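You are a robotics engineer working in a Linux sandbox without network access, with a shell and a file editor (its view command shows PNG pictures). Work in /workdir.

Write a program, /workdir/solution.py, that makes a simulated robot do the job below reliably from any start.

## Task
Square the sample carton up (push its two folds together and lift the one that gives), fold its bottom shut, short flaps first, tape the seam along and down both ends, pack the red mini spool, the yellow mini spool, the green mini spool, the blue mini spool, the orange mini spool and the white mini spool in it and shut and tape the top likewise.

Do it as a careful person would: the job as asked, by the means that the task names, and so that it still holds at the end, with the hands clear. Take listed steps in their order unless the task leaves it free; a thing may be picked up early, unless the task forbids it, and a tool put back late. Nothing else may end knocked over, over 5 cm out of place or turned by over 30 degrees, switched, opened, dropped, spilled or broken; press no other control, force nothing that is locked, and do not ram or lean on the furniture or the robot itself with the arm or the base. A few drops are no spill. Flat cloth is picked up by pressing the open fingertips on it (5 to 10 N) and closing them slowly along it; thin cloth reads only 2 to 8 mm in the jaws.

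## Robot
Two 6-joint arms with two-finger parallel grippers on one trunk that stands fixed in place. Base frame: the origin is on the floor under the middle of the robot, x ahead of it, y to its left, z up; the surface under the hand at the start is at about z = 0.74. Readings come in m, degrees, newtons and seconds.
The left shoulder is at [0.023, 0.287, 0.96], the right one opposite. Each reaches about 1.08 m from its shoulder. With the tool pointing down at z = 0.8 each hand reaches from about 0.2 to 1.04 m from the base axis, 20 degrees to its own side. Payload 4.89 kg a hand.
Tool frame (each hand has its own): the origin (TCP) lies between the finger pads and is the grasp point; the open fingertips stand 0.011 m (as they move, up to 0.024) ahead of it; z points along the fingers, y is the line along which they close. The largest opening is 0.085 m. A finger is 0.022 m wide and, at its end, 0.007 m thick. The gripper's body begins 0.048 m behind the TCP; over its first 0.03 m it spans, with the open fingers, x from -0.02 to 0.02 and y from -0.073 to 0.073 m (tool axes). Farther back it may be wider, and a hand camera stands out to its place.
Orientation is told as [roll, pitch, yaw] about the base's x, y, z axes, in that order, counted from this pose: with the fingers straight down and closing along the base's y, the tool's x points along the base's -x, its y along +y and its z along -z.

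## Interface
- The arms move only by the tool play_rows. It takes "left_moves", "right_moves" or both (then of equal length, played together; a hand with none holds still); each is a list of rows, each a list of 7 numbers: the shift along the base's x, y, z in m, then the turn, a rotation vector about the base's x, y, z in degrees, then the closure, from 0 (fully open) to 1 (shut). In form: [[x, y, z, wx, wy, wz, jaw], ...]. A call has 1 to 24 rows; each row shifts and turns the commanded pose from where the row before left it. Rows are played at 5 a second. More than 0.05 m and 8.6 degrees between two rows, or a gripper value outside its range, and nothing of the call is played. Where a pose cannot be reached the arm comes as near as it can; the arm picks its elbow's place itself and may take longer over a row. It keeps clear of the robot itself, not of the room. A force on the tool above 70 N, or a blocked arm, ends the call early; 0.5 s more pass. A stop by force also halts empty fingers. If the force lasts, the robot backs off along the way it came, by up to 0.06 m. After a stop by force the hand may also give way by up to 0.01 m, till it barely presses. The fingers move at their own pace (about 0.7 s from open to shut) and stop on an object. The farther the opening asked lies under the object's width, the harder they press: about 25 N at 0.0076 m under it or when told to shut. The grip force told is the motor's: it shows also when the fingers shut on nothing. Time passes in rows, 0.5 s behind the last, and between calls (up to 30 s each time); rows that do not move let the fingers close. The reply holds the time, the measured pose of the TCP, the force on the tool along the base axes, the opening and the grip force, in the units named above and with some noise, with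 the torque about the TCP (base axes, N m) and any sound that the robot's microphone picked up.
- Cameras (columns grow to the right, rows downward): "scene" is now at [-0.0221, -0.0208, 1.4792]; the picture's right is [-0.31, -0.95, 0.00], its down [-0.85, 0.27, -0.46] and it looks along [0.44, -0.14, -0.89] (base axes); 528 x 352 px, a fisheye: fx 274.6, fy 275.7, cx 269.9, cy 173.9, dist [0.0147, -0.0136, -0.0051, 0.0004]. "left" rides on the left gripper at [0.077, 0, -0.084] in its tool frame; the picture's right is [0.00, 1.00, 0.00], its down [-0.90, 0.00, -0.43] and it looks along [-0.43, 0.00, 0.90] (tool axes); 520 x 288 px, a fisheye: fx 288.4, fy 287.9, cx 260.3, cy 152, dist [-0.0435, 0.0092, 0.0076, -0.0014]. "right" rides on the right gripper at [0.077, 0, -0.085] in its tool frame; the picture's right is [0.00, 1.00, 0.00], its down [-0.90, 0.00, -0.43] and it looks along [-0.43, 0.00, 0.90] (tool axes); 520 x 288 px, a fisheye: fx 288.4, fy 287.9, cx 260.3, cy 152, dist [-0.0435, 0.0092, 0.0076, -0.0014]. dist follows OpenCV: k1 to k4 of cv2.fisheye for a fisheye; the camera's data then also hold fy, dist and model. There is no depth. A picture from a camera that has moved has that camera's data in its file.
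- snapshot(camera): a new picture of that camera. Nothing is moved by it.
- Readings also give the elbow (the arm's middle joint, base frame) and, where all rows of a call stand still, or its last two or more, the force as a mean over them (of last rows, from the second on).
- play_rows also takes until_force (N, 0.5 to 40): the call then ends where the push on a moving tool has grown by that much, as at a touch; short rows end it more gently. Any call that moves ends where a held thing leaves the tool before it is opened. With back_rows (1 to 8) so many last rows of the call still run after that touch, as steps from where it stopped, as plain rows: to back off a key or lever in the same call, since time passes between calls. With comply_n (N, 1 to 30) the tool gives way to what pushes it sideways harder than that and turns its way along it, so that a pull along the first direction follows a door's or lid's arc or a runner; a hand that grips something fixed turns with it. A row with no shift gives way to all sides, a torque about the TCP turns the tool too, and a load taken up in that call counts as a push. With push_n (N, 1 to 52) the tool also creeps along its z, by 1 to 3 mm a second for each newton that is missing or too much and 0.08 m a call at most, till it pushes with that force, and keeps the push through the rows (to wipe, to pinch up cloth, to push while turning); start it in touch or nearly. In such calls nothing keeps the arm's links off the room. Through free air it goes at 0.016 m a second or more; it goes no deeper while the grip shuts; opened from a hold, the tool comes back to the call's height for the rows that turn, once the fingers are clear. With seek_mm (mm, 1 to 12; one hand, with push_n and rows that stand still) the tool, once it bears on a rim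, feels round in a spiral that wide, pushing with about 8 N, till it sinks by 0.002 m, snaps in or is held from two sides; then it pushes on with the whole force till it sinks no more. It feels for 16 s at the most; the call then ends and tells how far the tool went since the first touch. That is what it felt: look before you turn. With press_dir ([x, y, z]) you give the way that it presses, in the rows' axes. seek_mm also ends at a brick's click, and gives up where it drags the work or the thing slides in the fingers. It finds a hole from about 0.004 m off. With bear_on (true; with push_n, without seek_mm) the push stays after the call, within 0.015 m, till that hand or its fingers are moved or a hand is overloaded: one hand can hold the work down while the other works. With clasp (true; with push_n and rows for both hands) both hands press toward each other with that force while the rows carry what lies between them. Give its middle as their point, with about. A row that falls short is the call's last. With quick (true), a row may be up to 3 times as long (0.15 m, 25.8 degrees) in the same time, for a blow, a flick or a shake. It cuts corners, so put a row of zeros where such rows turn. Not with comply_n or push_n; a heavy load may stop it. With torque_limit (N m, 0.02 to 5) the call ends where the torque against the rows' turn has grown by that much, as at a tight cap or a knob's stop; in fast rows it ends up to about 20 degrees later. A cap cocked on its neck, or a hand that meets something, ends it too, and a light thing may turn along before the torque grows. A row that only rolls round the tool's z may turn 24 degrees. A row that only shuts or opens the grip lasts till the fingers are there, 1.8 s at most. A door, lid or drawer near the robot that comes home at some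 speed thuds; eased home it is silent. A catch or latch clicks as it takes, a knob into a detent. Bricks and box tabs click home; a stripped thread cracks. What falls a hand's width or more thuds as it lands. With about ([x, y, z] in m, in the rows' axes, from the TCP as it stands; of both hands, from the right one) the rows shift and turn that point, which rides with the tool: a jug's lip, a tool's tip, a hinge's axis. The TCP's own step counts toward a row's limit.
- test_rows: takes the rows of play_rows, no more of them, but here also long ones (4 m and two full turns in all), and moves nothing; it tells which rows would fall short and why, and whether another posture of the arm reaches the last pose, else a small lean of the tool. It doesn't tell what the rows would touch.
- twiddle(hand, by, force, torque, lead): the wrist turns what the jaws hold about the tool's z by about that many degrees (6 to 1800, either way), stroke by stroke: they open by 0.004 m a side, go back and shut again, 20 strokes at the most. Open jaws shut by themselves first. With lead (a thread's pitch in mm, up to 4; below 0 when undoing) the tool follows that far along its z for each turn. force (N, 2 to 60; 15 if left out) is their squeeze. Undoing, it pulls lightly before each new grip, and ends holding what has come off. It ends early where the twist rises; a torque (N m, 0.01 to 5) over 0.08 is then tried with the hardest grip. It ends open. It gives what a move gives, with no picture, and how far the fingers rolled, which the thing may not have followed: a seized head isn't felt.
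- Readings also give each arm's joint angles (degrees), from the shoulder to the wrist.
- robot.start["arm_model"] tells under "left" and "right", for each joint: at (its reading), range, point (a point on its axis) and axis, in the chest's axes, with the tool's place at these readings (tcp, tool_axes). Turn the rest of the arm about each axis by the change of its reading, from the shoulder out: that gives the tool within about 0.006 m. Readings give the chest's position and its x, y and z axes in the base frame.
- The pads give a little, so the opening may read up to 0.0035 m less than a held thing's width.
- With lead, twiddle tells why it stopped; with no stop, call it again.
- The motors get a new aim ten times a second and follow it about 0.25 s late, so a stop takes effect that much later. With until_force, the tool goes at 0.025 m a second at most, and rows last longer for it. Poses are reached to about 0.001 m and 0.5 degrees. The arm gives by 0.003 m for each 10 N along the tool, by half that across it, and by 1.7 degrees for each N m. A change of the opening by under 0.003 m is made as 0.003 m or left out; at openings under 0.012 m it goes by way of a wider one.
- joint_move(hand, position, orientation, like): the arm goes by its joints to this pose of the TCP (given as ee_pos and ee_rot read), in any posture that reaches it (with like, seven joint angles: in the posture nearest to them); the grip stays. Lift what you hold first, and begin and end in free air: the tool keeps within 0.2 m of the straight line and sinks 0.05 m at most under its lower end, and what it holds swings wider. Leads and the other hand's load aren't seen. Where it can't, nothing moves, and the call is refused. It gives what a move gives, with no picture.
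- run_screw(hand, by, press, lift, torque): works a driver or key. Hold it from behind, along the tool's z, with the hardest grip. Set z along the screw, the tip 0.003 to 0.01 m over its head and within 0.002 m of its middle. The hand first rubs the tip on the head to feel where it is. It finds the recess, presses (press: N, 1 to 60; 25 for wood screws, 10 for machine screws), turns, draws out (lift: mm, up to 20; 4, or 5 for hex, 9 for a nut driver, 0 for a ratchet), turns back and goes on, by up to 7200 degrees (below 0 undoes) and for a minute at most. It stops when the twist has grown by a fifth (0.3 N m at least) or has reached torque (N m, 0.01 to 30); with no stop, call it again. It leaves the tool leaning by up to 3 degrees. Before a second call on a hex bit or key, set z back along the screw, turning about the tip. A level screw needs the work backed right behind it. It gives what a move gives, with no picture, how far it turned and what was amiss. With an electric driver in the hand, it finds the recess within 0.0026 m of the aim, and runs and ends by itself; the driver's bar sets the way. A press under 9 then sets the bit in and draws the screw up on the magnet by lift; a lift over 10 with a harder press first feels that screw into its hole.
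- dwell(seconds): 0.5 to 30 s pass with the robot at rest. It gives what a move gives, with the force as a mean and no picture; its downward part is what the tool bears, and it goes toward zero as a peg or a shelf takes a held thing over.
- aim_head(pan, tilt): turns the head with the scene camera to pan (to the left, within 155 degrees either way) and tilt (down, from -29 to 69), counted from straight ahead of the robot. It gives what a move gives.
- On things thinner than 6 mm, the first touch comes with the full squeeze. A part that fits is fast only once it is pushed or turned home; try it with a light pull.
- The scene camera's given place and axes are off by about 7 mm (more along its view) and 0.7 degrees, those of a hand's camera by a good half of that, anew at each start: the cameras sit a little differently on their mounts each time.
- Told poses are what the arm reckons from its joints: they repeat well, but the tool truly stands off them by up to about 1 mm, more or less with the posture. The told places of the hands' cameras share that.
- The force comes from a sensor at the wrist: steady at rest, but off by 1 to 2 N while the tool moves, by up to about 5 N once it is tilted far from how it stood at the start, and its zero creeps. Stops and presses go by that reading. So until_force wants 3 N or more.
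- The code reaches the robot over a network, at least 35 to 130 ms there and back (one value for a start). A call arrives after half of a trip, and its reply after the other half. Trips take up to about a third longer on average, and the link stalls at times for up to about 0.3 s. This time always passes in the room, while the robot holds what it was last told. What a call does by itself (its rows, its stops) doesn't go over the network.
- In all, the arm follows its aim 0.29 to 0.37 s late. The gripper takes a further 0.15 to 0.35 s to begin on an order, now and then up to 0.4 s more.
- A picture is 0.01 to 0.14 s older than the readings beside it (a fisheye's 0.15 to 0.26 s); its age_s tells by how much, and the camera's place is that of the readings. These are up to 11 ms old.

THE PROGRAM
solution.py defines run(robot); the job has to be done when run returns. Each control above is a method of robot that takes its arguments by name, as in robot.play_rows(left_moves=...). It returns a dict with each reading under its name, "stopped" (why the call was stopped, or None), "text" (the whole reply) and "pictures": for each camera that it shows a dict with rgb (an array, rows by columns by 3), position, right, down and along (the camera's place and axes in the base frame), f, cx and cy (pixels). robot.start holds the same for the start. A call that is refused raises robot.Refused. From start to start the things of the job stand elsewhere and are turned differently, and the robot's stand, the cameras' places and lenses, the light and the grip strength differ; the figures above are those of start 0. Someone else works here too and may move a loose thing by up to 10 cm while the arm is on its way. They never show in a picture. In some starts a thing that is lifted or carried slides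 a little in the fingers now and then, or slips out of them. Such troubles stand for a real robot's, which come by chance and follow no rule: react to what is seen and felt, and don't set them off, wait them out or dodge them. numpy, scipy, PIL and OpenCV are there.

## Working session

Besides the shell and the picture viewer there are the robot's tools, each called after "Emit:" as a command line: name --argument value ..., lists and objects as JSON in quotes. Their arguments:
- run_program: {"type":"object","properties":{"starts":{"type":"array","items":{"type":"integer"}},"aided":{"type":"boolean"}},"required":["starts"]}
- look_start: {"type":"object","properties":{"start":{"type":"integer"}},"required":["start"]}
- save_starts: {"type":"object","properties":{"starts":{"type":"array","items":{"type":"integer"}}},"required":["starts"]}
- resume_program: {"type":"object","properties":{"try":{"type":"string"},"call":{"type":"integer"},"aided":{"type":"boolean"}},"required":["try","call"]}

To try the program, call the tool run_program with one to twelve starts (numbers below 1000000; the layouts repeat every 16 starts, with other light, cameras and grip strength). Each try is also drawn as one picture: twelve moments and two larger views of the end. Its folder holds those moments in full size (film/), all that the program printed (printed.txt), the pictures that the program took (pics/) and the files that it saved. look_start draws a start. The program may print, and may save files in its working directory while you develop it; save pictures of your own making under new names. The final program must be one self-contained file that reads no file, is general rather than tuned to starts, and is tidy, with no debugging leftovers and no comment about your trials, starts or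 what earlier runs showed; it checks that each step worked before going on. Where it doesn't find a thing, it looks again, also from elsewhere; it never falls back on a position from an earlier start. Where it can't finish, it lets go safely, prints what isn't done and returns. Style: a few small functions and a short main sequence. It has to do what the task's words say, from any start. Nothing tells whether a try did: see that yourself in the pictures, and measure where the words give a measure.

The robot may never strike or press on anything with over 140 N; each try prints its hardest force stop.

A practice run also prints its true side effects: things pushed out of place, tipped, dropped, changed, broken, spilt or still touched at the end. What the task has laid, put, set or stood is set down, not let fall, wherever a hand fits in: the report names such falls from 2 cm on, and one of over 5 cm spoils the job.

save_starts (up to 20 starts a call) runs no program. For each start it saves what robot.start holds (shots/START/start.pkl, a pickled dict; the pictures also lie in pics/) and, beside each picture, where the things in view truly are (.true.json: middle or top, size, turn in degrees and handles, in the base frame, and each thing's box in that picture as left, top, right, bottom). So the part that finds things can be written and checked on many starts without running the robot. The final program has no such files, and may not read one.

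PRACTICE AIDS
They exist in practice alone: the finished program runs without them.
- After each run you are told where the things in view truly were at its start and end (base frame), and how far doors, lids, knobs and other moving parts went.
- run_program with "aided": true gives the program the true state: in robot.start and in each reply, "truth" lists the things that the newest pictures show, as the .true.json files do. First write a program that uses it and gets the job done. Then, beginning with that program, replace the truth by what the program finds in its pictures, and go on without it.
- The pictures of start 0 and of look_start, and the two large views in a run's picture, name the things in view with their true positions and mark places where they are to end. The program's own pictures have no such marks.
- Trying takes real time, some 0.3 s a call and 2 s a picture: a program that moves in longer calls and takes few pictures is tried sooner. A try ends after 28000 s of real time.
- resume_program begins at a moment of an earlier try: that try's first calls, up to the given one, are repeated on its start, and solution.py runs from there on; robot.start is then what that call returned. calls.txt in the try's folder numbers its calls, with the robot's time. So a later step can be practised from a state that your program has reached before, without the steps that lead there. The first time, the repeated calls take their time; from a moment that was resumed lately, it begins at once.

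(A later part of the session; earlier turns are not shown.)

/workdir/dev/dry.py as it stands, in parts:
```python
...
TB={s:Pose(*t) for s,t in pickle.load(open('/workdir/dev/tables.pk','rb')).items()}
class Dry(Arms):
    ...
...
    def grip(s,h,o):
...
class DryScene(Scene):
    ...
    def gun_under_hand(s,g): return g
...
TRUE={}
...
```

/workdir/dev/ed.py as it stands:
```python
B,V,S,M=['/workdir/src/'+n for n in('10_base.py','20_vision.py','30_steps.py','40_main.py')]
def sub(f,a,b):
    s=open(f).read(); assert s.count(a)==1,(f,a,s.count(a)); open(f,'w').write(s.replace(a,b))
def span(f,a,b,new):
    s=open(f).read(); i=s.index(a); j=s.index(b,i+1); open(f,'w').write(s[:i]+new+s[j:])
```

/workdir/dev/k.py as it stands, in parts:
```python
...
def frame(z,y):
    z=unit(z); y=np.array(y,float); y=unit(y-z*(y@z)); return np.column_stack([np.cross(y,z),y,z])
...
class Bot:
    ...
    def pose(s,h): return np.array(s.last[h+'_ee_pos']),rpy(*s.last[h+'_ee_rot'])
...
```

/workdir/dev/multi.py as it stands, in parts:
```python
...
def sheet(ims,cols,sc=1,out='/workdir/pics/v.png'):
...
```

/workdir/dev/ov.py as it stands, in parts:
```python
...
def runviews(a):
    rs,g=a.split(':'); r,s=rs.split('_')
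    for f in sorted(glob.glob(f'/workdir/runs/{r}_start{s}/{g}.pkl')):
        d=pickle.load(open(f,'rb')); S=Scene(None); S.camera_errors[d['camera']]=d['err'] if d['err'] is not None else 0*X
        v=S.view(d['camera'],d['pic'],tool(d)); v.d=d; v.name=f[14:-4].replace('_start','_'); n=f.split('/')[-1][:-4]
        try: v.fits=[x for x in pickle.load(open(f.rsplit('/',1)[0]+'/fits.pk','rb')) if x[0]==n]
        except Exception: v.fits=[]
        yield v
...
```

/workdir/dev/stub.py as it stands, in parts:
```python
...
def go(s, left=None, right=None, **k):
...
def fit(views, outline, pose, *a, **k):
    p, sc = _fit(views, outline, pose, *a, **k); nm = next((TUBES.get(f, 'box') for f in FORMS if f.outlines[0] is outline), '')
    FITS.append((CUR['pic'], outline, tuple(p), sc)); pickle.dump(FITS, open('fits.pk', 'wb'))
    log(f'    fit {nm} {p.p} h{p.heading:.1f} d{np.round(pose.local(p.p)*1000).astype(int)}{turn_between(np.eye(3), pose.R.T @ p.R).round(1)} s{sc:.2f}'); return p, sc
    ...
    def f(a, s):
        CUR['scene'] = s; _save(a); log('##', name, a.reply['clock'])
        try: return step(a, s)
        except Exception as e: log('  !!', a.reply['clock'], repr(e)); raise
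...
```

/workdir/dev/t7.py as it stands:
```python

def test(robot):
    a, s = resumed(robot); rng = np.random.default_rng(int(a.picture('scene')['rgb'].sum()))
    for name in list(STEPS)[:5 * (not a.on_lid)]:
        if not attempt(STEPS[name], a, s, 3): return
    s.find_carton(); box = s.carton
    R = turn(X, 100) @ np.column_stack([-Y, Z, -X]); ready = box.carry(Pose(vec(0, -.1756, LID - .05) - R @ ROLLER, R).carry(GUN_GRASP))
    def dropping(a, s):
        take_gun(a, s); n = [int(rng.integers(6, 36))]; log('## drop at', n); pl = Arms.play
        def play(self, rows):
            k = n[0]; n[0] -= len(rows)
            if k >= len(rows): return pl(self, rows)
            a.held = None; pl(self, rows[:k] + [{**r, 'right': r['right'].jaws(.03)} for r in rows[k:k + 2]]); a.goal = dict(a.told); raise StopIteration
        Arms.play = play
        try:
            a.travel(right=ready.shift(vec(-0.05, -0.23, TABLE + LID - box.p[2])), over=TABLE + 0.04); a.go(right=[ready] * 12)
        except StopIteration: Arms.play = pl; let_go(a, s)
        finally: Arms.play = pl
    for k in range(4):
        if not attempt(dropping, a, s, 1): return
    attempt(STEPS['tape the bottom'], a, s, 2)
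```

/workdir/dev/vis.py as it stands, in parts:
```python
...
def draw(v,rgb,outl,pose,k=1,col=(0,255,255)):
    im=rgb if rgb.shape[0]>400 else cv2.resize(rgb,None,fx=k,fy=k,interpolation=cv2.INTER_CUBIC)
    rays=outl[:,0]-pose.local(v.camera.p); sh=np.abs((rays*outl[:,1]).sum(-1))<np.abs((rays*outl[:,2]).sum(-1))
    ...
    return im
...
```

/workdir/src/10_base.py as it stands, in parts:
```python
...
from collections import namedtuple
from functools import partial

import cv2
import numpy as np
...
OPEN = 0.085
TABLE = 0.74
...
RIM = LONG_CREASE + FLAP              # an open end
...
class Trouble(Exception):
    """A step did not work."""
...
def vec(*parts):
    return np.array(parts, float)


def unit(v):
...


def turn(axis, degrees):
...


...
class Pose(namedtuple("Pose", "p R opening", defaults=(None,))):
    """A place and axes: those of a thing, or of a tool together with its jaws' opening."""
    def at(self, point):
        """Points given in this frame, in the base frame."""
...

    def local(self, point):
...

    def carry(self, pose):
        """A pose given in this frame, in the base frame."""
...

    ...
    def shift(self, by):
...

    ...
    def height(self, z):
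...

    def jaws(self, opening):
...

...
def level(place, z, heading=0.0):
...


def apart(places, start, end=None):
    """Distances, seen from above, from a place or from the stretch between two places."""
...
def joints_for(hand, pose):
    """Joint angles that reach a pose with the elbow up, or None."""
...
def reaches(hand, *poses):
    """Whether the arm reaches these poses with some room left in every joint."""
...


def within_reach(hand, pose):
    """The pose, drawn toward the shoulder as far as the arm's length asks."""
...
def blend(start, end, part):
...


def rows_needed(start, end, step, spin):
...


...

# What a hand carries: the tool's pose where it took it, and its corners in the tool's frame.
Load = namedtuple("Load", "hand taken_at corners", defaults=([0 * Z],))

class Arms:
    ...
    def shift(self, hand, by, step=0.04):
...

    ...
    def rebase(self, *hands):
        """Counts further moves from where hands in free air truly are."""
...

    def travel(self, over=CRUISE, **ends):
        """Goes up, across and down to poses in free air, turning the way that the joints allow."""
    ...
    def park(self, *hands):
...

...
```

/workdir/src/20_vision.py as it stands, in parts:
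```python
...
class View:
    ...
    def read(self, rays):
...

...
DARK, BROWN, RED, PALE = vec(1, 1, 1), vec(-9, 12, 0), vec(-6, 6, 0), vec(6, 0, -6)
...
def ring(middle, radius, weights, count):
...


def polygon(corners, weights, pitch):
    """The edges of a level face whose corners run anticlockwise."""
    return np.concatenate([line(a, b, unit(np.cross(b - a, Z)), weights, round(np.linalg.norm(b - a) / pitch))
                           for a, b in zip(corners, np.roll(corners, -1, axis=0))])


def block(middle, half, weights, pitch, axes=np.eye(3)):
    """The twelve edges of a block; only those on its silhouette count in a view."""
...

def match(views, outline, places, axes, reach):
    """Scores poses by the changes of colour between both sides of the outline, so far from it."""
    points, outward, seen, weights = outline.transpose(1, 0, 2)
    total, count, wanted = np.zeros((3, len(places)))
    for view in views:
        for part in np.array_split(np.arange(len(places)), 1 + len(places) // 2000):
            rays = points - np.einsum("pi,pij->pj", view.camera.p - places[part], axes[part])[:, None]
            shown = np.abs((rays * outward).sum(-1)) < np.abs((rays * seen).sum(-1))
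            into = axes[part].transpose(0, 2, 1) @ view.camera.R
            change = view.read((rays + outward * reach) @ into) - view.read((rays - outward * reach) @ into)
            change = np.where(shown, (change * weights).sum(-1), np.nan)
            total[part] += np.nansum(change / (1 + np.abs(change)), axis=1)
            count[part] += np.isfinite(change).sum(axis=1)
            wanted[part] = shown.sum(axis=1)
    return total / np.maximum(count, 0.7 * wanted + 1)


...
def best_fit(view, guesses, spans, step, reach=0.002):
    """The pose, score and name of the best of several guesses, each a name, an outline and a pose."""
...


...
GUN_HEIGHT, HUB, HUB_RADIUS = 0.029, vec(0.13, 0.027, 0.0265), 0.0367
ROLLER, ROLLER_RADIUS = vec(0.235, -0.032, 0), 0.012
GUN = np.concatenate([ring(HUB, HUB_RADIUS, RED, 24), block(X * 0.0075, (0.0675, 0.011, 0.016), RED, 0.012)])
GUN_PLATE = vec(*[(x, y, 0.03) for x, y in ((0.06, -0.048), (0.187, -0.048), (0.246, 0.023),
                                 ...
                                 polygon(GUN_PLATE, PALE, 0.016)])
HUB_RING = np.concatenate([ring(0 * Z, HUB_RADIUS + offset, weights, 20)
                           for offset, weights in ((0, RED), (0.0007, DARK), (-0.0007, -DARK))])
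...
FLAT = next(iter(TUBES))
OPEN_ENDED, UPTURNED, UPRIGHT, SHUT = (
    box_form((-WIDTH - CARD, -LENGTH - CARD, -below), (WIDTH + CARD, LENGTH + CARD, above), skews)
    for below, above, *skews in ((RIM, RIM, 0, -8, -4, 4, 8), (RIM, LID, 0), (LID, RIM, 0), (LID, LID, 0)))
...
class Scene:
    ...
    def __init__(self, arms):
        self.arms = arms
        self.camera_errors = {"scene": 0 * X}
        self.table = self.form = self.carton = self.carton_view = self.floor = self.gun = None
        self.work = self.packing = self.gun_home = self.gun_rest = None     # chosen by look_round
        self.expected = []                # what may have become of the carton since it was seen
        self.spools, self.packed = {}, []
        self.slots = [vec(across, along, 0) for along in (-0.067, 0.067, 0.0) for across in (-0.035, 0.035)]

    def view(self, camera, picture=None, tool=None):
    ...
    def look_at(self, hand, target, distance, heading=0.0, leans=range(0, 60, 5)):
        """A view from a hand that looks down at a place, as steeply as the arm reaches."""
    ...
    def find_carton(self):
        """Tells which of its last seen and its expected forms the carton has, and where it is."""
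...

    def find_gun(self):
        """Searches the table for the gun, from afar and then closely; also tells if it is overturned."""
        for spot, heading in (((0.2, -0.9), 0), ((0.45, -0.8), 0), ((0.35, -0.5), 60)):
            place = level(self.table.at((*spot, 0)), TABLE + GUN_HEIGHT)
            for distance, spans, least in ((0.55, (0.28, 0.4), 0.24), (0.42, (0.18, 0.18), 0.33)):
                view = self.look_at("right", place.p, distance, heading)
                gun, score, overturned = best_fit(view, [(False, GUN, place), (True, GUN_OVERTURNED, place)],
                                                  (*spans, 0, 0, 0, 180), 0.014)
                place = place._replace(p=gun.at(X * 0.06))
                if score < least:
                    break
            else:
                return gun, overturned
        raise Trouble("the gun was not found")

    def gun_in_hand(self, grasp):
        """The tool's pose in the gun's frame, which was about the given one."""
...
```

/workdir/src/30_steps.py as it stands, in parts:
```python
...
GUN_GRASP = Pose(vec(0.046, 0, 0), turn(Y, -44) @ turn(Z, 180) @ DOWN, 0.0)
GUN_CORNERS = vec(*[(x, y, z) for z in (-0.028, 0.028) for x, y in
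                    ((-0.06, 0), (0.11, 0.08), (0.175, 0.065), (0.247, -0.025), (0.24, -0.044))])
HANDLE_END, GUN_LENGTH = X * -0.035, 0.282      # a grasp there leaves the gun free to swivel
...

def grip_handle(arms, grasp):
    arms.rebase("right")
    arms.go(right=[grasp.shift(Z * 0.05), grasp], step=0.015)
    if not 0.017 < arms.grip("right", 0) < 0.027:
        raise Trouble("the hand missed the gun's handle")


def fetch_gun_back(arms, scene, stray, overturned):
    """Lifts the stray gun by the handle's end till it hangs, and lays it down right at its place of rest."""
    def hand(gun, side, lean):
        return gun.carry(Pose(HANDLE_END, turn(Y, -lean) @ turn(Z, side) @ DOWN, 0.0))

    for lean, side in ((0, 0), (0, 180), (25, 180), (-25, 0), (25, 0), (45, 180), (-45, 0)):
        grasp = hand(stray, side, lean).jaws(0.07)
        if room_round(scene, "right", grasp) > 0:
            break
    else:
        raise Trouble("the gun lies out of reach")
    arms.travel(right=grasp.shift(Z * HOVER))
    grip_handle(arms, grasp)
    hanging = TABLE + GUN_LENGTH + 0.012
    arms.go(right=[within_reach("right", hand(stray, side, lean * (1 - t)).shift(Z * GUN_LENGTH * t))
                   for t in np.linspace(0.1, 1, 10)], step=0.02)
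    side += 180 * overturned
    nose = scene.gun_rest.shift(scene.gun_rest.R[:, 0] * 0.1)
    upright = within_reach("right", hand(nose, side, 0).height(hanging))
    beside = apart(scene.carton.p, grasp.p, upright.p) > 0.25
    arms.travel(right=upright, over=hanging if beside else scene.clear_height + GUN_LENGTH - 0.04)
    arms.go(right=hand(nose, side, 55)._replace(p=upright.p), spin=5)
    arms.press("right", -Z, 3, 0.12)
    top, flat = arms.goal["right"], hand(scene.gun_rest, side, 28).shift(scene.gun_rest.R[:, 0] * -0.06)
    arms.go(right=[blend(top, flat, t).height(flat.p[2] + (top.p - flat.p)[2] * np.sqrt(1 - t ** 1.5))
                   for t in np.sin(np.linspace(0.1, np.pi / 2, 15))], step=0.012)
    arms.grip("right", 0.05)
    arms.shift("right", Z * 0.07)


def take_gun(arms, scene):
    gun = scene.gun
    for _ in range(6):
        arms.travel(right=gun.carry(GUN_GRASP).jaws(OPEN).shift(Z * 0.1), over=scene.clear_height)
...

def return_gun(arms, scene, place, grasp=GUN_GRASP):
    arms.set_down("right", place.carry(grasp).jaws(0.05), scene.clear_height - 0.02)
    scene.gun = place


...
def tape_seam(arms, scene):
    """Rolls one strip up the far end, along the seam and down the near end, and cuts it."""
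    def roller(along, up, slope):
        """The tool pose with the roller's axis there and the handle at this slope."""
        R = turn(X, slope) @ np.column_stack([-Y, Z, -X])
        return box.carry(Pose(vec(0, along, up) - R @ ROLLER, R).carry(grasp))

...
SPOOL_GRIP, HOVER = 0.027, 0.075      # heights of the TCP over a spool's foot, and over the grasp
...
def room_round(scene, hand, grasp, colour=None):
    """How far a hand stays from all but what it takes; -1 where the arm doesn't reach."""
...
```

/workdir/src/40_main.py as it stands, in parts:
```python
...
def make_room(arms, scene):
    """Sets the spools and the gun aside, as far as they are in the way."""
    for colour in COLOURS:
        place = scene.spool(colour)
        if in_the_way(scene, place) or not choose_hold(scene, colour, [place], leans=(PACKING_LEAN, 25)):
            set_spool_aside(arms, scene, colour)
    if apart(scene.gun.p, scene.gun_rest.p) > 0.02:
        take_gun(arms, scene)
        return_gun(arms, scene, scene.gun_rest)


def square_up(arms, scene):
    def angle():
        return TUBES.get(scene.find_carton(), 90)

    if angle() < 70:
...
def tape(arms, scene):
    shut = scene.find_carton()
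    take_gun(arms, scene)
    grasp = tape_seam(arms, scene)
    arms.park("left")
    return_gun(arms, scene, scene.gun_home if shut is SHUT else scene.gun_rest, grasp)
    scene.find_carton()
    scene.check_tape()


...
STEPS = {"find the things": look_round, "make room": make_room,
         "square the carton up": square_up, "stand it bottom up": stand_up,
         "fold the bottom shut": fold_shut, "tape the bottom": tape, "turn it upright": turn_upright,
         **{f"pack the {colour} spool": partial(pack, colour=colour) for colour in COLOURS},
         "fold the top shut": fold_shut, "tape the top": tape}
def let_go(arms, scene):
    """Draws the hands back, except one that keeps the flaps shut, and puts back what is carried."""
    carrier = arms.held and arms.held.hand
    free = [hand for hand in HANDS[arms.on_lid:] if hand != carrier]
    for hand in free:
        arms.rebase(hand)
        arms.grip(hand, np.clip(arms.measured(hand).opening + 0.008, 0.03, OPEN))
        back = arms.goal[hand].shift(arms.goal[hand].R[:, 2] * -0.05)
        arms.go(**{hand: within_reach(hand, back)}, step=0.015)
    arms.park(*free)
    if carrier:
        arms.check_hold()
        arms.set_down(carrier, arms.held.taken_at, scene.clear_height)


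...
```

View /workdir/pics/v.png

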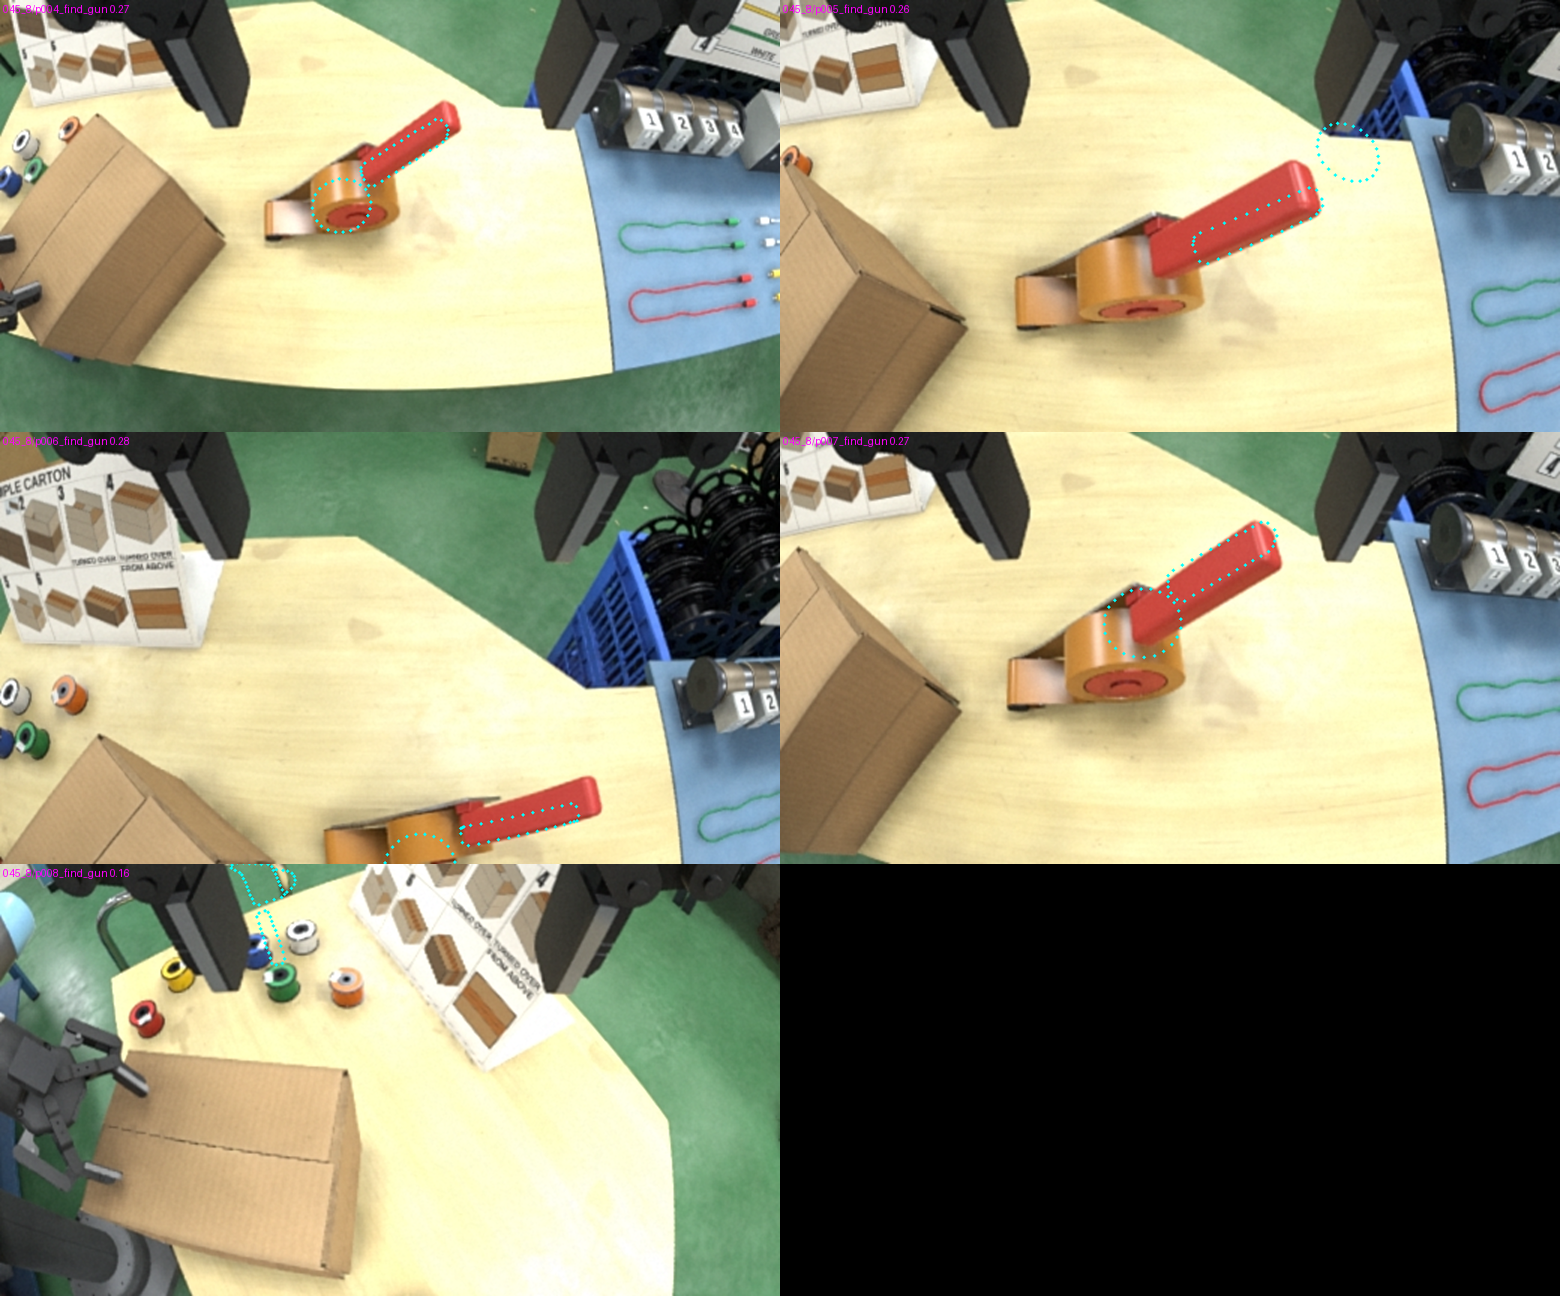

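```bash
cd /workdir; cat dev/vis.py | head -30; cat dev/ov.py; cat dev/dry.py
```

```text
exec(open('/workdir/dev/data.py').read())
TB={s:Pose(*t) for s,t in pickle.load(open('/workdir/dev/tables.pk','rb')).items()}
def tool(d):
    r=d['reply'];h=d['camera']
    return Pose(vec(*r[h+'_ee_pos']),Rotation.from_euler('xyz',r[h+'_ee_rot'],degrees=True).as_matrix()@DOWN) if h in HANDS else None
def draw(v,rgb,outl,pose,k=1,col=(0,255,255)):
    im=rgb if rgb.shape[0]>400 else cv2.resize(rgb,None,fx=k,fy=k,interpolation=cv2.INTER_CUBIC)
    rays=outl[:,0]-pose.local(v.camera.p); sh=np.abs((rays*outl[:,1]).sum(-1))<np.abs((rays*outl[:,2]).sum(-1))
    for u in v.pixels(v.camera.local(pose.at(outl[sh,0]))): cv2.circle(im,tuple(int(round(x)) for x in (u+.5)*k-.5),2,col,-1)
    return im
SC={}
def views(s,n):
    if s not in SC:
        SC[s]=Scene(None)
        for c,h in zip('LR',HANDS): SC[s].calibrate(h,[(d['pic'],tool(d)) for d in load(s,c+'[12]')])
    return [SC[s].view(d['camera'],d['pic'],tool(d)) for d in load(s,n)]
def rect(v,P): return np.nan_to_num(np.exp(v.read(v.camera.local(P)))-30).clip(0,255).astype(np.uint8)
# ov.py cols scale RUN_START:glob ... -> pictures with the best fit drawn
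exec(open('/workdir/dev/vis.py').read())
def runviews(a):
    rs,g=a.split(':'); r,s=rs.split('_')
    for f in sorted(glob.glob(f'/workdir/runs/{r}_start{s}/{g}.pkl')):
        d=pickle.load(open(f,'rb')); S=Scene(None); S.camera_errors[d['camera']]=d['err'] if d['err'] is not None else 0*X
        v=S.view(d['camera'],d['pic'],tool(d)); v.d=d; v.name=f[14:-4].replace('_start','_'); n=f.split('/')[-1][:-4]
        try: v.fits=[x for x in pickle.load(open(f.rsplit('/',1)[0]+'/fits.pk','rb')) if x[0]==n]
        except Exception: v.fits=[]
        yield v
if __name__=='__main__':
    ims=[]
    for a in sys.argv[3:]:
        for v in runviews(a):
            im=cv2.resize(v.d['pic']['rgb'],None,fx=2,fy=2,interpolation=cv2.INTER_CUBIC); t=v.name
            if v.fits: _,o,p,sc=max(v.fits,key=lambda x:x[3]); draw(v,im,o,Pose(*p),2); t+=f' {sc:.2f}'
            ims.append((im,t))
    sheet(ims,int(sys.argv[1]),float(sys.argv[2])/2)
# offline run of the whole program on the known layouts (true poses, no physics)
exec(open('/workdir/dev/data.py').read())
import os; os.chdir('/tmp'); import k as K
TB={s:Pose(*t) for s,t in pickle.load(open('/workdir/dev/tables.pk','rb')).items()}
class Dry(Arms):
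    def __init__(s):
        s.told={h:Pose(MIRROR[h]@vec(.7,-.45 if h=='right' else -.1,CRUISE),DOWN,OPEN) for h in HANDS}; s.goal=dict(s.told); s.reply={}; s.bad={}; s.n=0; s.gap=(1,); s.rows=0; s.held=None; s.on_lid=False; s.step=''; s.play([s.told])
    sounds=property(lambda s:'rip snap',lambda s,v:None)
    def measured(s,h): return s.told[h]
    def check_hold(s): pass
    def wait(s,t): s.rows+=5*t
    def force(s,h):
        s.n+=1; return vec(1,1,0)*10*s.n*(h=='left')
    def press(s,*a,**k): return .015 if a[0]=='right' and a[1][2]==0 and a[1][1]>0 else 0
    def grip(s,h,o):
        s.go(**{h:s.goal[h].jaws(o)}); return {'grip_handle':.022,'take_spool':.054}.get(sys._getframe(1).f_code.co_name,.004)
    def play(s,rows):
        f=sys._getframe(1); s.rows+=len(rows)+3
        while f.f_code.co_name in('go','shift','grip'): f=f.f_back
        nm=s.step[-6:]+'/'+(f.f_code.co_name+str(f.f_lineno-f.f_code.co_firstlineno) if f.f_code.co_name!='travel' else f.f_back.f_code.co_name+'.tr')
        for r in rows[::-3][::-1]:
            q={h:joints_for(h,r[h]) for h in HANDS}
            for h in HANDS:
                if q[h] is None: s.bad[nm+':'+h[0]]=None
                elif np.any(q[h]<JOINT_RANGE[0]-3) or np.any(q[h]>JOINT_RANGE[1]+3): s.bad.setdefault(nm+':'+h[0],q[h].astype(int).tolist())
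                if q[h] is not None: s.reply[h+'_joint angles']=np.insert(q[h],2,0)
            for h in HANDS:
              if q[h] is not None and s.step:
                for part,(A,B,rad) in K.segs(h,q[h]).items():
                    P=np.linspace(A,B,10); t=s.T.local(P)
                    g={'trolley':np.hypot(apart(t,vec(.04,.08,0),vec(.37,.02,0)),np.maximum(0,t[:,2]-.12))}
                    if part[0] in'wfe' and part[:2]!='fi': g['table']=np.maximum(t[:,2],-t[:,0])
                    if s.L['leaflet']:
                        l=level(s.L['leaflet']['centre'],TABLE,s.L['leaflet']['yaw']).local(P); g['leaflet']=np.max([np.abs(l[:,0])-.21,l[:,2]-.265,(np.abs(l[:,1])-.096+l[:,2]*.36)*.94],0)
                    for k,v in g.items():
                        if v.min()-rad<.015: s.bad[f'{nm}:{h[0]}:{k}']=min((round(float(v.min()-rad),3),part),s.bad.get(f'{nm}:{h[0]}:{k}',(1,)))
            if s.held and len(s.held.corners)>1 and nm.endswith('.tr') and 'steady' not in nm:
                P=r['right'].at(s.held.corners); g={'gun-box':s.scene.carton_gap(P),'hand-box':s.scene.carton_gap(r['right'].at(HAND_BALLS[:,:3]))-HAND_BALLS[:,3]}
                if s.L['leaflet']:
                    l=level(s.L['leaflet']['centre'],TABLE,s.L['leaflet']['yaw']).local(P); g['gun-leaflet']=np.max([np.abs(l[:,0])-.21,l[:,2]-.265,(np.abs(l[:,1])-.096+l[:,2]*.36)*.94],0)
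                for k,v in g.items():
                    if v.min()<.025: s.bad[f'{nm}:{k}']=min(round(float(v.min()),3),s.bad.get(f'{nm}:{k}',1))
            if all(v is not None for v in q.values()) and np.linalg.norm(r['left'].p-r['right'].p)<.5:
                g=K.gap(K.segs('left',q['left']),K.segs('right',q['right']))
                if g[0]<s.gap[0]: s.gap=(round(g[0],3),*g[1:],nm)
        s.told=rows[-1]; return len(rows)
class DryScene(Scene):
    def view(s,*a): return type('V',(),{'colours':lambda s,p:p*np.nan})()
    def check_carton(s,*a): pass
    def find_everything(s):
        s.table,s.carton,s.gun,s.form=s.T,s.L['flat'],s.L['gun'],FLAT; s.spools={c:vec(*p[:2],.778) for c,p in zip(COLOURS,s.L['spools'])}; s.looks=0
    def spool_under(s,h,p): return p
    def gun_under_hand(s,g): return g
    def new_in_carton(s):
        s.looks+=1; return None if s.looks%2 else 1
    def check_tape(s):
        try: Scene.check_tape(s)
        except Trouble as e:
            if 'cover' not in str(e): raise
    def gun_in_hand(s,g): return g
    def __getattr__(s,n): raise AttributeError(n)
TRUE={}
def fit(views,outline,pose,*a):
    f=TRUE['form']; return (TRUE['pose'],1) if outline is f.outlines[0] else (pose,0)
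def wrap(name,after):
    f=globals()[name]
    def g(*a,**k):
        r=f(*a,**k); after(*a,**k); return r
    globals()[name]=g
wrap('open_tube',lambda *a:TRUE.update(form=list(TUBES)[-2]))
def _q(a,*x):
    end=[p for p in x if isinstance(p,Pose)][-1]; f={round(v.height,3):v for v in(OPEN_ENDED,ON_END,UPRIGHT)}[round(end.p[2]-TABLE,3)]; TRUE.update(form=f,pose=end.spin(90*(f is UPRIGHT)))
wrap('quarter_turn',_q)
wrap('slide_by_flap',lambda *x:TRUE.update(pose=[p for p in x if isinstance(p,Pose)][-1]))
log=lambda *a:0
wrap('fold_long_flaps',lambda *x:TRUE.update(form=SHUT if TRUE['form'] is UPRIGHT else UPTURNED))
wrap('take_spool',lambda a,s,c,h,hd,l:TRUE['log'].append(f'{a.step[0]}{h[0]}{hd}'+(f'/{l}' if l!=15 else '')))
wrap('take_gun',lambda a,s:TRUE['log'].append('G'))
def whole(L,T):
    a=Dry(); s=a.scene=DryScene(a); s.L,s.T=a.L,a.T=L,T; TRUE.update(form=FLAT,pose=L['flat'],log=[])
    for a.step,f in STEPS.items():
        try: f(a,s)
        except Trouble as e: a.bad[a.step]=str(e); break
    return a
if __name__=='__main__':
    for n in [int(x)+16 for x in sys.argv[1:]] or LAY:
        a=whole(LAY[n],TB[n]); print(n%16,a.rows//5,' '.join(TRUE['log']),a.bad,a.gap if a.gap[0]<.036 else '')
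```

```bash
cd /workdir; grep -n "GUN_OVERTURNED\|on_edge\|def drum" src/*.py; cat > /tmp/r1.py <<'E'
import glob
exec(''.join(open(f).read() for f in sorted(glob.glob('/workdir/src/*.py'))))
np.set_printoptions(precision=0,suppress=True,linewidth=200)
A=np.column_stack([-Y,Z,-X])
for hd in (0,20,40,55,70,90):
  print(hd,end=' ')
  for xy in ((.62,-.5),(.62,-.75),(.9,-.5),(.9,-.75)):
    g=level(xy,TABLE+.169,hd).carry(Pose(0*Z,turn(X,131)@A))
    p=g.carry(GUN_GRASP); print(joints_for('right',p),int(reaches('right',p,p.shift(p.R[:,2]*-.07))),end=' ')
  print()
E
python3 /tmp/r1.py
```

```text
src/20_vision.py:142:GUN_OVERTURNED = np.concatenate([ring(vec(0.13, -0.029, 0.021), 0.053, -PALE, 24)[14:23],
src/20_vision.py:350:                gun, score, overturned = best_fit(view, [(False, GUN, place), (True, GUN_OVERTURNED, place)],
0 [-41.  28. 136. 189.  35. -10.] 1 [-61.  31. 113. 139.  32. -45.] 1 [-25.  51.  86. 179.  44.  11.] 1 [-41.  58.  68. 150.  35. -11.] 1 
20 [-43.  22. 128. 140.  32. -50.] 1 [-60.  34.  98. 100.  38. -78.] 1 [-27.  51.  80. 147.  33. -21.] 1 [-43.  61.  52. 105.  32. -49.] 1 
40 [-42.  25. 113. 103.  39. -81.] 1 [-58.  41.  81.  76.  49. -98.] 1 [-28.  54.  63. 101.  33. -59.] 1 None 0 
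55 [-40.  29. 102.  87.  48. -95.] 1 [ -55.   47.   68.   63.   59. -108.] 1 [-28.  62.  42.  70.  39. -81.] 1 None 0 
70 [ -37.   35.   91.   75.   57. -106.] 1 [ -52.   53.   57.   54.   68. -116.] 1 None 0 None 0 
90 [ -33.   41.   79.   64.   69. -116.] 1 [ -48.   60.   43.   45.   82. -124.] 0 None 0 None 0 
```

```bash
cd /workdir && python3 - <<'E'
exec(open('dev/ed.py').read())
sub(V,'''def polygon(corners''','''def drum(middle, radius, half, weights, count):
    """The edges of a cylinder along z; only those on its silhouette count in a view."""
    rims = [(middle + out * radius + end * half, unit(out + end), unit(out - end), weights)
            for out in circle(count) for end in (Z, -Z)]
    flanks = [(middle + out * radius + Z * half * t, out, np.cross(out, Z) * np.tan(np.pi / count), weights)
              for out in circle(count) for t in (-0.6, 0, 0.6)]
    return vec(*rims, *flanks)


def polygon(corners''')
sub(V,'''def match(views''','''def placed(outline, pose):
    return np.concatenate([pose.at(outline[:, :1]), outline[:, 1:3] @ pose.R.T, outline[:, 3:]], axis=1)


def match(views''')
span(V,'GUN = np.concatenate','HUB_RING =','''HANDLE = block(X * 0.0075, (0.0675, 0.011, 0.016), RED, 0.012)
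PLATE = vec(*[(x, y, -0.027) for x, y in ((0.06, -0.009), (0.19, -0.015), (0.232, -0.035),
                                          (0.246, -0.023), (0.187, 0.048), (0.06, 0.048))])
GUN = np.concatenate([HANDLE, ring(HUB, HUB_RADIUS, RED, 24)])
GUN_UNDERSIDE = np.concatenate([block(0 * Z, (0.058, 0.011, 0.016), RED, 0.014), polygon(PLATE, PALE, 0.016),
                                ring(vec(0.13, 0.029, -0.018), 0.053, -PALE, 24)[2:11]])
GUN_EDGEWISE = np.concatenate([HANDLE, drum(HUB * (1, 1, 0), 0.053, 0.024, -PALE, 20)])
EDGEWISE = np.column_stack([-Y, Z, -X])     # the gun's axes with the roll up and the roller toward -y
# The ways in which a dropped gun comes to rest, relative to how it should lie, with their outlines.
LYING, OVERTURNED = Pose(0 * Z, np.eye(3)), Pose(0 * Z, turn(X, 180))
STANDING, ON_BACK, ON_BELLY = (Pose(vec(0, y, z), turn(X, slope) @ EDGEWISE) for y, z, slope in
                               ((-0.05, 0.14, 131), (-0.06, 0.003, 201), (0.06, -0.011, -6.4)))
GUN_RESTS = [(rest, placed(outline, rest)) for rest, outline in (
    (LYING, GUN), (OVERTURNED, GUN_UNDERSIDE),
    (STANDING, GUN_EDGEWISE), (ON_BACK, GUN_EDGEWISE), (ON_BELLY, GUN_EDGEWISE))]
''')
span(V,'    def find_gun(self)','    def gun_in_hand','''    def find_gun(self):
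        """Searches the table for the gun, from afar and then closely; also tells how it rests."""
        for spot, heading in (((0.2, -0.9), 0), ((0.45, -0.8), 0), ((0.35, -0.5), 60)):
            place = level(self.table.at((*spot, 0)), TABLE + GUN_HEIGHT)
            for distance, spans, least in ((0.55, (0.28, 0.4), 0.24), (0.44, (0.12, 0.12), 0.33)):
                view = self.look_at("right", place.p, distance, heading)
                found, score, rest = best_fit(view, [(*rest, place) for rest in GUN_RESTS],
                                              (*spans, 0, 0, 0, 180), 0.014)
                place = level(found.carry(rest).at(X * 0.06), place.p[2])
                if score < least:
                    break
            else:
                return found.carry(rest), rest
        raise Trouble("the gun was not found")

''')
sub(S,'R = turn(X, slope) @ np.column_stack([-Y, Z, -X])','R = turn(X, slope) @ EDGEWISE')
E
cat > /tmp/g1.py <<'E'
__name__='x'
exec(open('/workdir/dev/ov.py').read())
import time
ims=[]
for a,c in (('045_8:p00[3457]*',(.77,-.6)),('042_34:p064*',None),('042_39:p055*',None),('044_8:p015*',(.7,-.66))):
  for v in runviews(a):
    g=[x for x in v.d['truth'] or [] if 'gun' in x['name']]
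    cc=c or (g[0]['centre'] if g else v.camera.p+v.camera.R[:,2]*(v.camera.p[2]-.77)/-v.camera.R[2,2])
    pl=level(cc,TABLE+GUN_HEIGHT); t=time.time()
    r=[(*fit([v],o,pl,(.2,.2,0,0,0,180),.014),rest,o) for rest,o in GUN_RESTS]
    p,sc,rest,o=max(r,key=lambda x:x[1]); G=p.carry(rest)
    print(v.name,[round(float(x[1]),2) for x in r],G.p.round(3),round(G.heading,1),[(x.get('handles'),x['yaw']) for x in g],round(time.time()-t,1))
    im=cv2.resize(v.d['pic']['rgb'],None,fx=2,fy=2,interpolation=cv2.INTER_CUBIC); draw(v,im,o,p,2); ims.append((im,v.name))
sheet(ims,3,.5)
E
python3 /tmp/g1.py
```

```text
045_8/p003_gun_under_hand [0.28, 0.18, 0.46, 0.34, 0.29] [ 0.778 -0.64   0.909] 97.1 [([[0.775, -0.64, 0.908]], 97.0)] 8.6
045_8/p004_find_gun [0.27, 0.2, 0.47, 0.37, 0.29] [ 0.775 -0.643  0.909] 95.6 [] 7.7
045_8/p005_find_gun [0.25, 0.21, 0.49, 0.32, 0.26] [ 0.775 -0.642  0.909] 95.4 [] 7.8
045_8/p007_find_gun [0.27, 0.2, 0.47, 0.29, 0.25] [ 0.776 -0.642  0.909] 94.8 [] 7.9
042_34/p064_find_gun [0.19, 0.18, 0.26, 0.18, 0.19] [ 1.059 -0.601  0.909] 70.9 [] 8.2
042_39/p055_find_gun [0.31, 0.38, 0.22, 0.22, 0.2] [ 0.718 -0.751  0.769] -4.8 [] 8.6
044_8/p015_gun_under_hand [0.66, 0.2, 0.39, 0.29, 0.23] [ 0.646 -0.664  0.769] 4.3 [([[0.647, -0.663, 0.769]], 5.0)] 8.3
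```

View /workdir/pics/v.png

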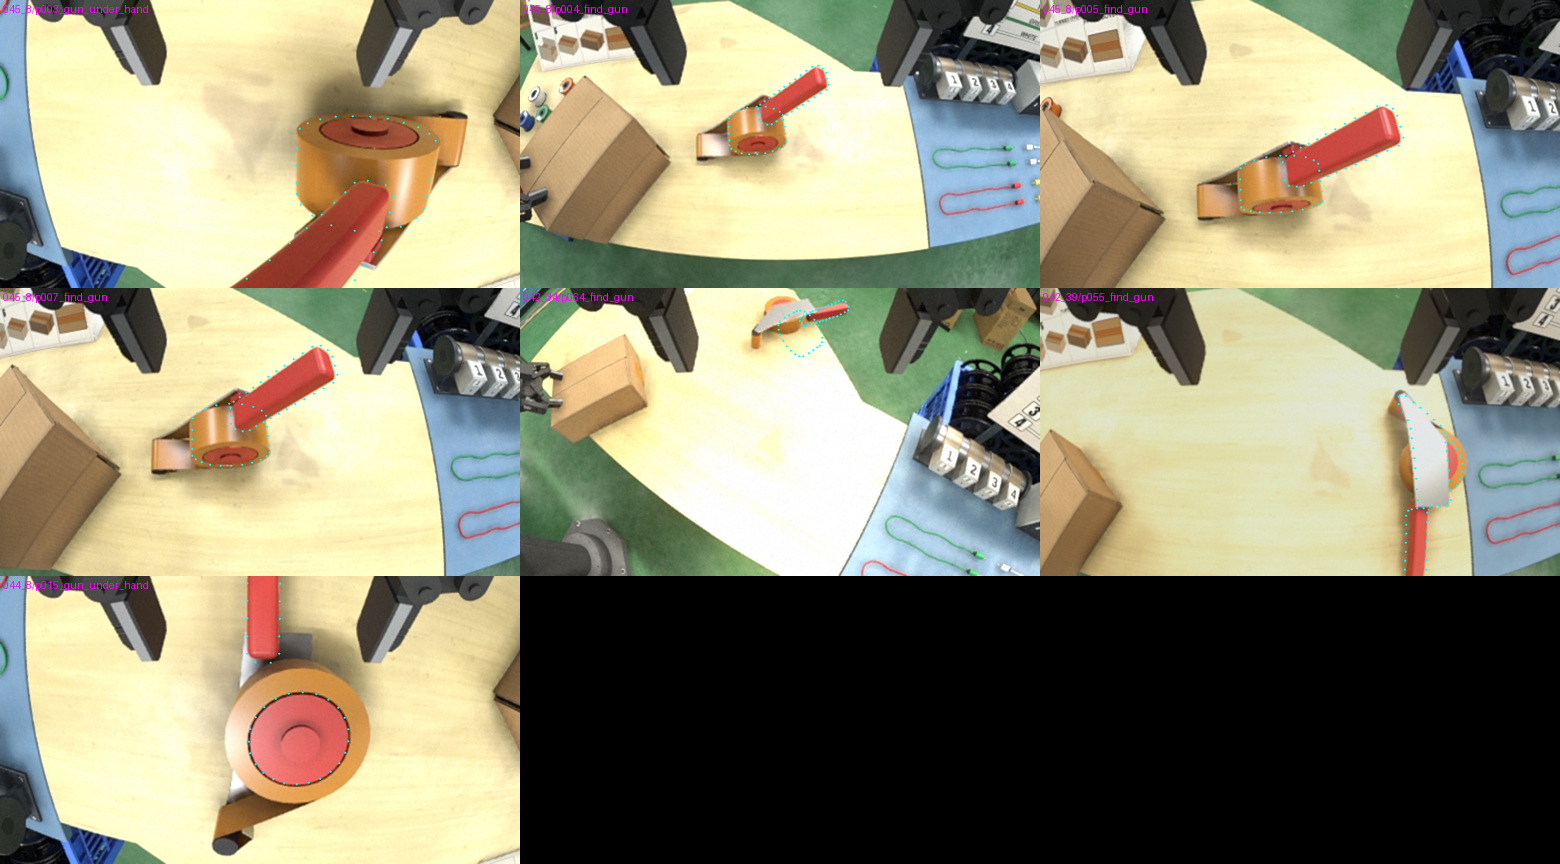

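```bash
cd /workdir && python3 - <<'E'
exec(open('dev/ed.py').read())
sub(V,"from afar and then closely; also tells how it rests.","from afar and then closely, however it rests.")
sub(V,"return found.carry(rest), rest","return found.carry(rest)")
sub(V,'''        self.spools, self.packed = {}, []
''','''        self.spools, self.packed = {}, []
        self.just_taped = False           # a strip is laid, but the gun is not put back yet
''')
sub(B,'''the tool's pose where it took it, and its corners in the tool's frame.
Load = namedtuple("Load", "hand taken_at corners"''','''the tool's pose that puts it back, and its corners in the tool's frame.
Load = namedtuple("Load", "hand home corners"''')
sub(M,"arms.held.taken_at","arms.held.home")
span(S,'def grip_handle','def return_gun','''def grip_handle(arms, grasp):
    arms.rebase("right")
    arms.go(right=grasp, step=0.015)
    if not 0.017 < arms.grip("right", 0) < 0.036:
        raise Trouble("the hand missed the gun's handle")


def fetch_gun_back(arms, scene, stray, target):
    """Lifts the stray gun by the handle's end till it hangs, and lets it down at the target."""
    lying = target.R[2, 2] > 0.5

    def nose(gun):
        return unit(gun.R[:, 0] * (1, 1, 0))

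    def hand(gun, side, lean):
        closing = side * gun.R @ (Y if lying else Z)
        R = turn(np.cross(nose(gun), Z), lean) @ np.column_stack([np.cross(Z, closing), closing, -Z])
        return Pose(np.maximum(gun.at(HANDLE_END), (-np.inf, -np.inf, TABLE + GUN_HEIGHT)), R, 0.0)

    for lean, side in product((0, 25, -25, 45, -45), (1, -1)):
        grasp = hand(stray, side, lean).jaws(0.07)
        if room_round(scene, "right", grasp) > 0 and reaches("right", hand(target, side, 0)):
            break
    else:
        raise Trouble("the gun lies out of reach")
    arms.travel(right=grasp.shift(Z * HOVER))
    grip_handle(arms, grasp)
    hanging = TABLE + GUN_LENGTH + 0.012
    lifted = hand(stray, side, 0).height(hanging + 0.015)
    arms.go(right=[within_reach("right", blend(grasp, lifted, t)) for t in np.linspace(0.1, 1, 10)], step=0.02)
    upright = within_reach("right", hand(target, side, 0).shift(nose(target) * 0.1).height(hanging))
    beside = apart(scene.carton.p, grasp.p, upright.p) > 0.22
    arms.travel(right=upright, over=hanging if beside else scene.clear_height + GUN_LENGTH - 0.04)
    arms.go(right=hand(target, side, 55 * lying)._replace(p=upright.p), spin=5)
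    arms.press("right", -Z, 3, 0.12)
    top, end = arms.goal["right"], hand(target, side, 28 * lying).shift(nose(target) * -0.06 + Z * 0.003)
    arms.go(right=[blend(top, end, t).height(end.p[2] + (top.p - end.p)[2] * np.sqrt(1 - t ** 1.5))
                   for t in np.sin(np.linspace(0.1, np.pi / 2, 15))], step=0.012)
    arms.grip("right", 0.06)
    arms.shift("right", Z * 0.07)


def locate_gun(arms, scene):
    """Finds a lost gun and sees to it that it lies or stands as the hand can take it for work."""
    standing = level(scene.gun_rest.at(X * 0.06), TABLE + GUN_HEIGHT, 20).carry(STANDING)
    for _ in range(4):
        gun = scene.find_gun()
        handy = scene.gun_rest if abs(gun.R[2, 2]) > 0.5 else standing
        if rows_needed(gun, handy, 0.12, 25) == 1:
            return gun
        fetch_gun_back(arms, scene, gun, handy)
    raise Trouble("the gun could not be set right")


def take_gun(arms, scene):
    gun, scene.gun = scene.gun, None
    for _ in range(4):
        expected = gun or locate_gun(arms, scene)
        arms.travel(right=expected.carry(GUN_GRASP.shift(Z * 0.1)).jaws(OPEN), over=scene.clear_height)
        gun = scene.gun_under_hand(expected)
        if gun and apart(gun.p, expected.p) < 0.02:
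            grip_handle(arms, gun.carry(GUN_GRASP).jaws(0.05))
            arms.held = Load("right", scene.gun_rest.carry(GUN_GRASP).jaws(0.05), GUN_GRASP.local(GUN_CORNERS))
            arms.shift("right", Z * 0.05, step=0.015)
            return
    raise Trouble("the hand did not get hold of the gun")


''')
sub(B,"from functools import partial\n","from functools import partial\nfrom itertools import product\n")
sub(M,"    if apart(scene.gun.p, scene.gun_rest.p) > 0.02:","    if not scene.gun or apart(scene.gun.p, scene.gun_rest.p) > 0.02:")
span(M,"    grasp = tape_seam(arms, scene)","    scene.find_carton()\n    scene.check_tape",'''    grasp = GUN_GRASP if scene.just_taped else tape_seam(arms, scene)
    scene.just_taped = True
    arms.park("left")
    return_gun(arms, scene, scene.gun_home if shut is SHUT else scene.gun_rest, grasp)
    scene.just_taped = False
''')
sub('dev/t7.py',"    s.find_carton(); box = s.carton","    if robot.start['clock'] > 0: s.gun = None\n    s.find_carton(); box = s.carton")
E
cat > /tmp/d2.py <<'E'
__name__='x'
exec(open('/workdir/dev/dry.py').read())
rng=np.random.default_rng(0)
for n in list(LAY)[::2]:
  for ri,(rest,_) in enumerate(GUN_RESTS):
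    a=Dry(); s=a.scene=DryScene(a); s.L,s.T=a.L,a.T=LAY[n],TB[n]; TRUE.update(form=FLAT,pose=LAY[n]['flat'],log=[])
    a.step='x'; STEPS['find the things'](a,s); s.form=UPTURNED; s.carton=level(s.work.p,TABLE+RIM,55); TRUE.update(form=UPTURNED,pose=s.carton); a.park('left')
    stray=s.T.carry(level((rng.uniform(.1,.35),rng.uniform(-1.05,-.85)),GUN_HEIGHT,rng.uniform(-180,180))).carry(rest)
    q=[stray]; s.gun=None; s.find_gun=lambda:q[-1]; f=fetch_gun_back
    def g(a,s,st,t): f(a,s,st,t); q.append(t.shift(unit(t.R[:,0]*(1,1,0))*-.06))
    fetch_gun_back=g
    try: STEPS['tape the bottom'](a,s)
    except Trouble as e: a.bad['T']=str(e)
    fetch_gun_back=f
    if a.bad: print(n%16,ri,a.bad)
E
python3 /tmp/d2.py | cut -c1-260
```

```text
0 3 {'T': 'the gun lies out of reach'}
0 4 {'T': 'the gun lies out of reach'}
10 0 {'x/tape_seam.tr:gun-box': 0.023}
10 1 {'x/tape_seam.tr:gun-box': 0.023}
```

```bash
cd /workdir && sed -i 's/if a.bad: print(n%16,ri,a.bad)/if a.bad: print(n%16,ri,a.bad,stray.at(HANDLE_END).round(2),round(stray.heading),s.gun_rest.p.round(2),s.work.p.round(2))/' /tmp/d2.py && python3 /tmp/d2.py | cut -c1-260; dev/build t7
```

```text
0 3 {'T': 'the gun lies out of reach'} [ 0.96 -0.57  0.76] -89 [ 0.82 -0.82  0.77] [ 0.74 -0.24  0.74]
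0 4 {'T': 'the gun lies out of reach'} [ 0.85 -0.8   0.75] -8 [ 0.82 -0.82  0.77] [ 0.74 -0.24  0.74]
10 0 {'x/tape_seam.tr:gun-box': 0.023} [ 0.72 -0.49  0.77] 178 [ 0.6  -0.51  0.77] [ 0.66 -0.14  0.74]
10 1 {'x/tape_seam.tr:gun-box': 0.023} [ 0.82 -0.56  0.77] 92 [ 0.6  -0.51  0.77] [ 0.66 -0.14  0.74]
```

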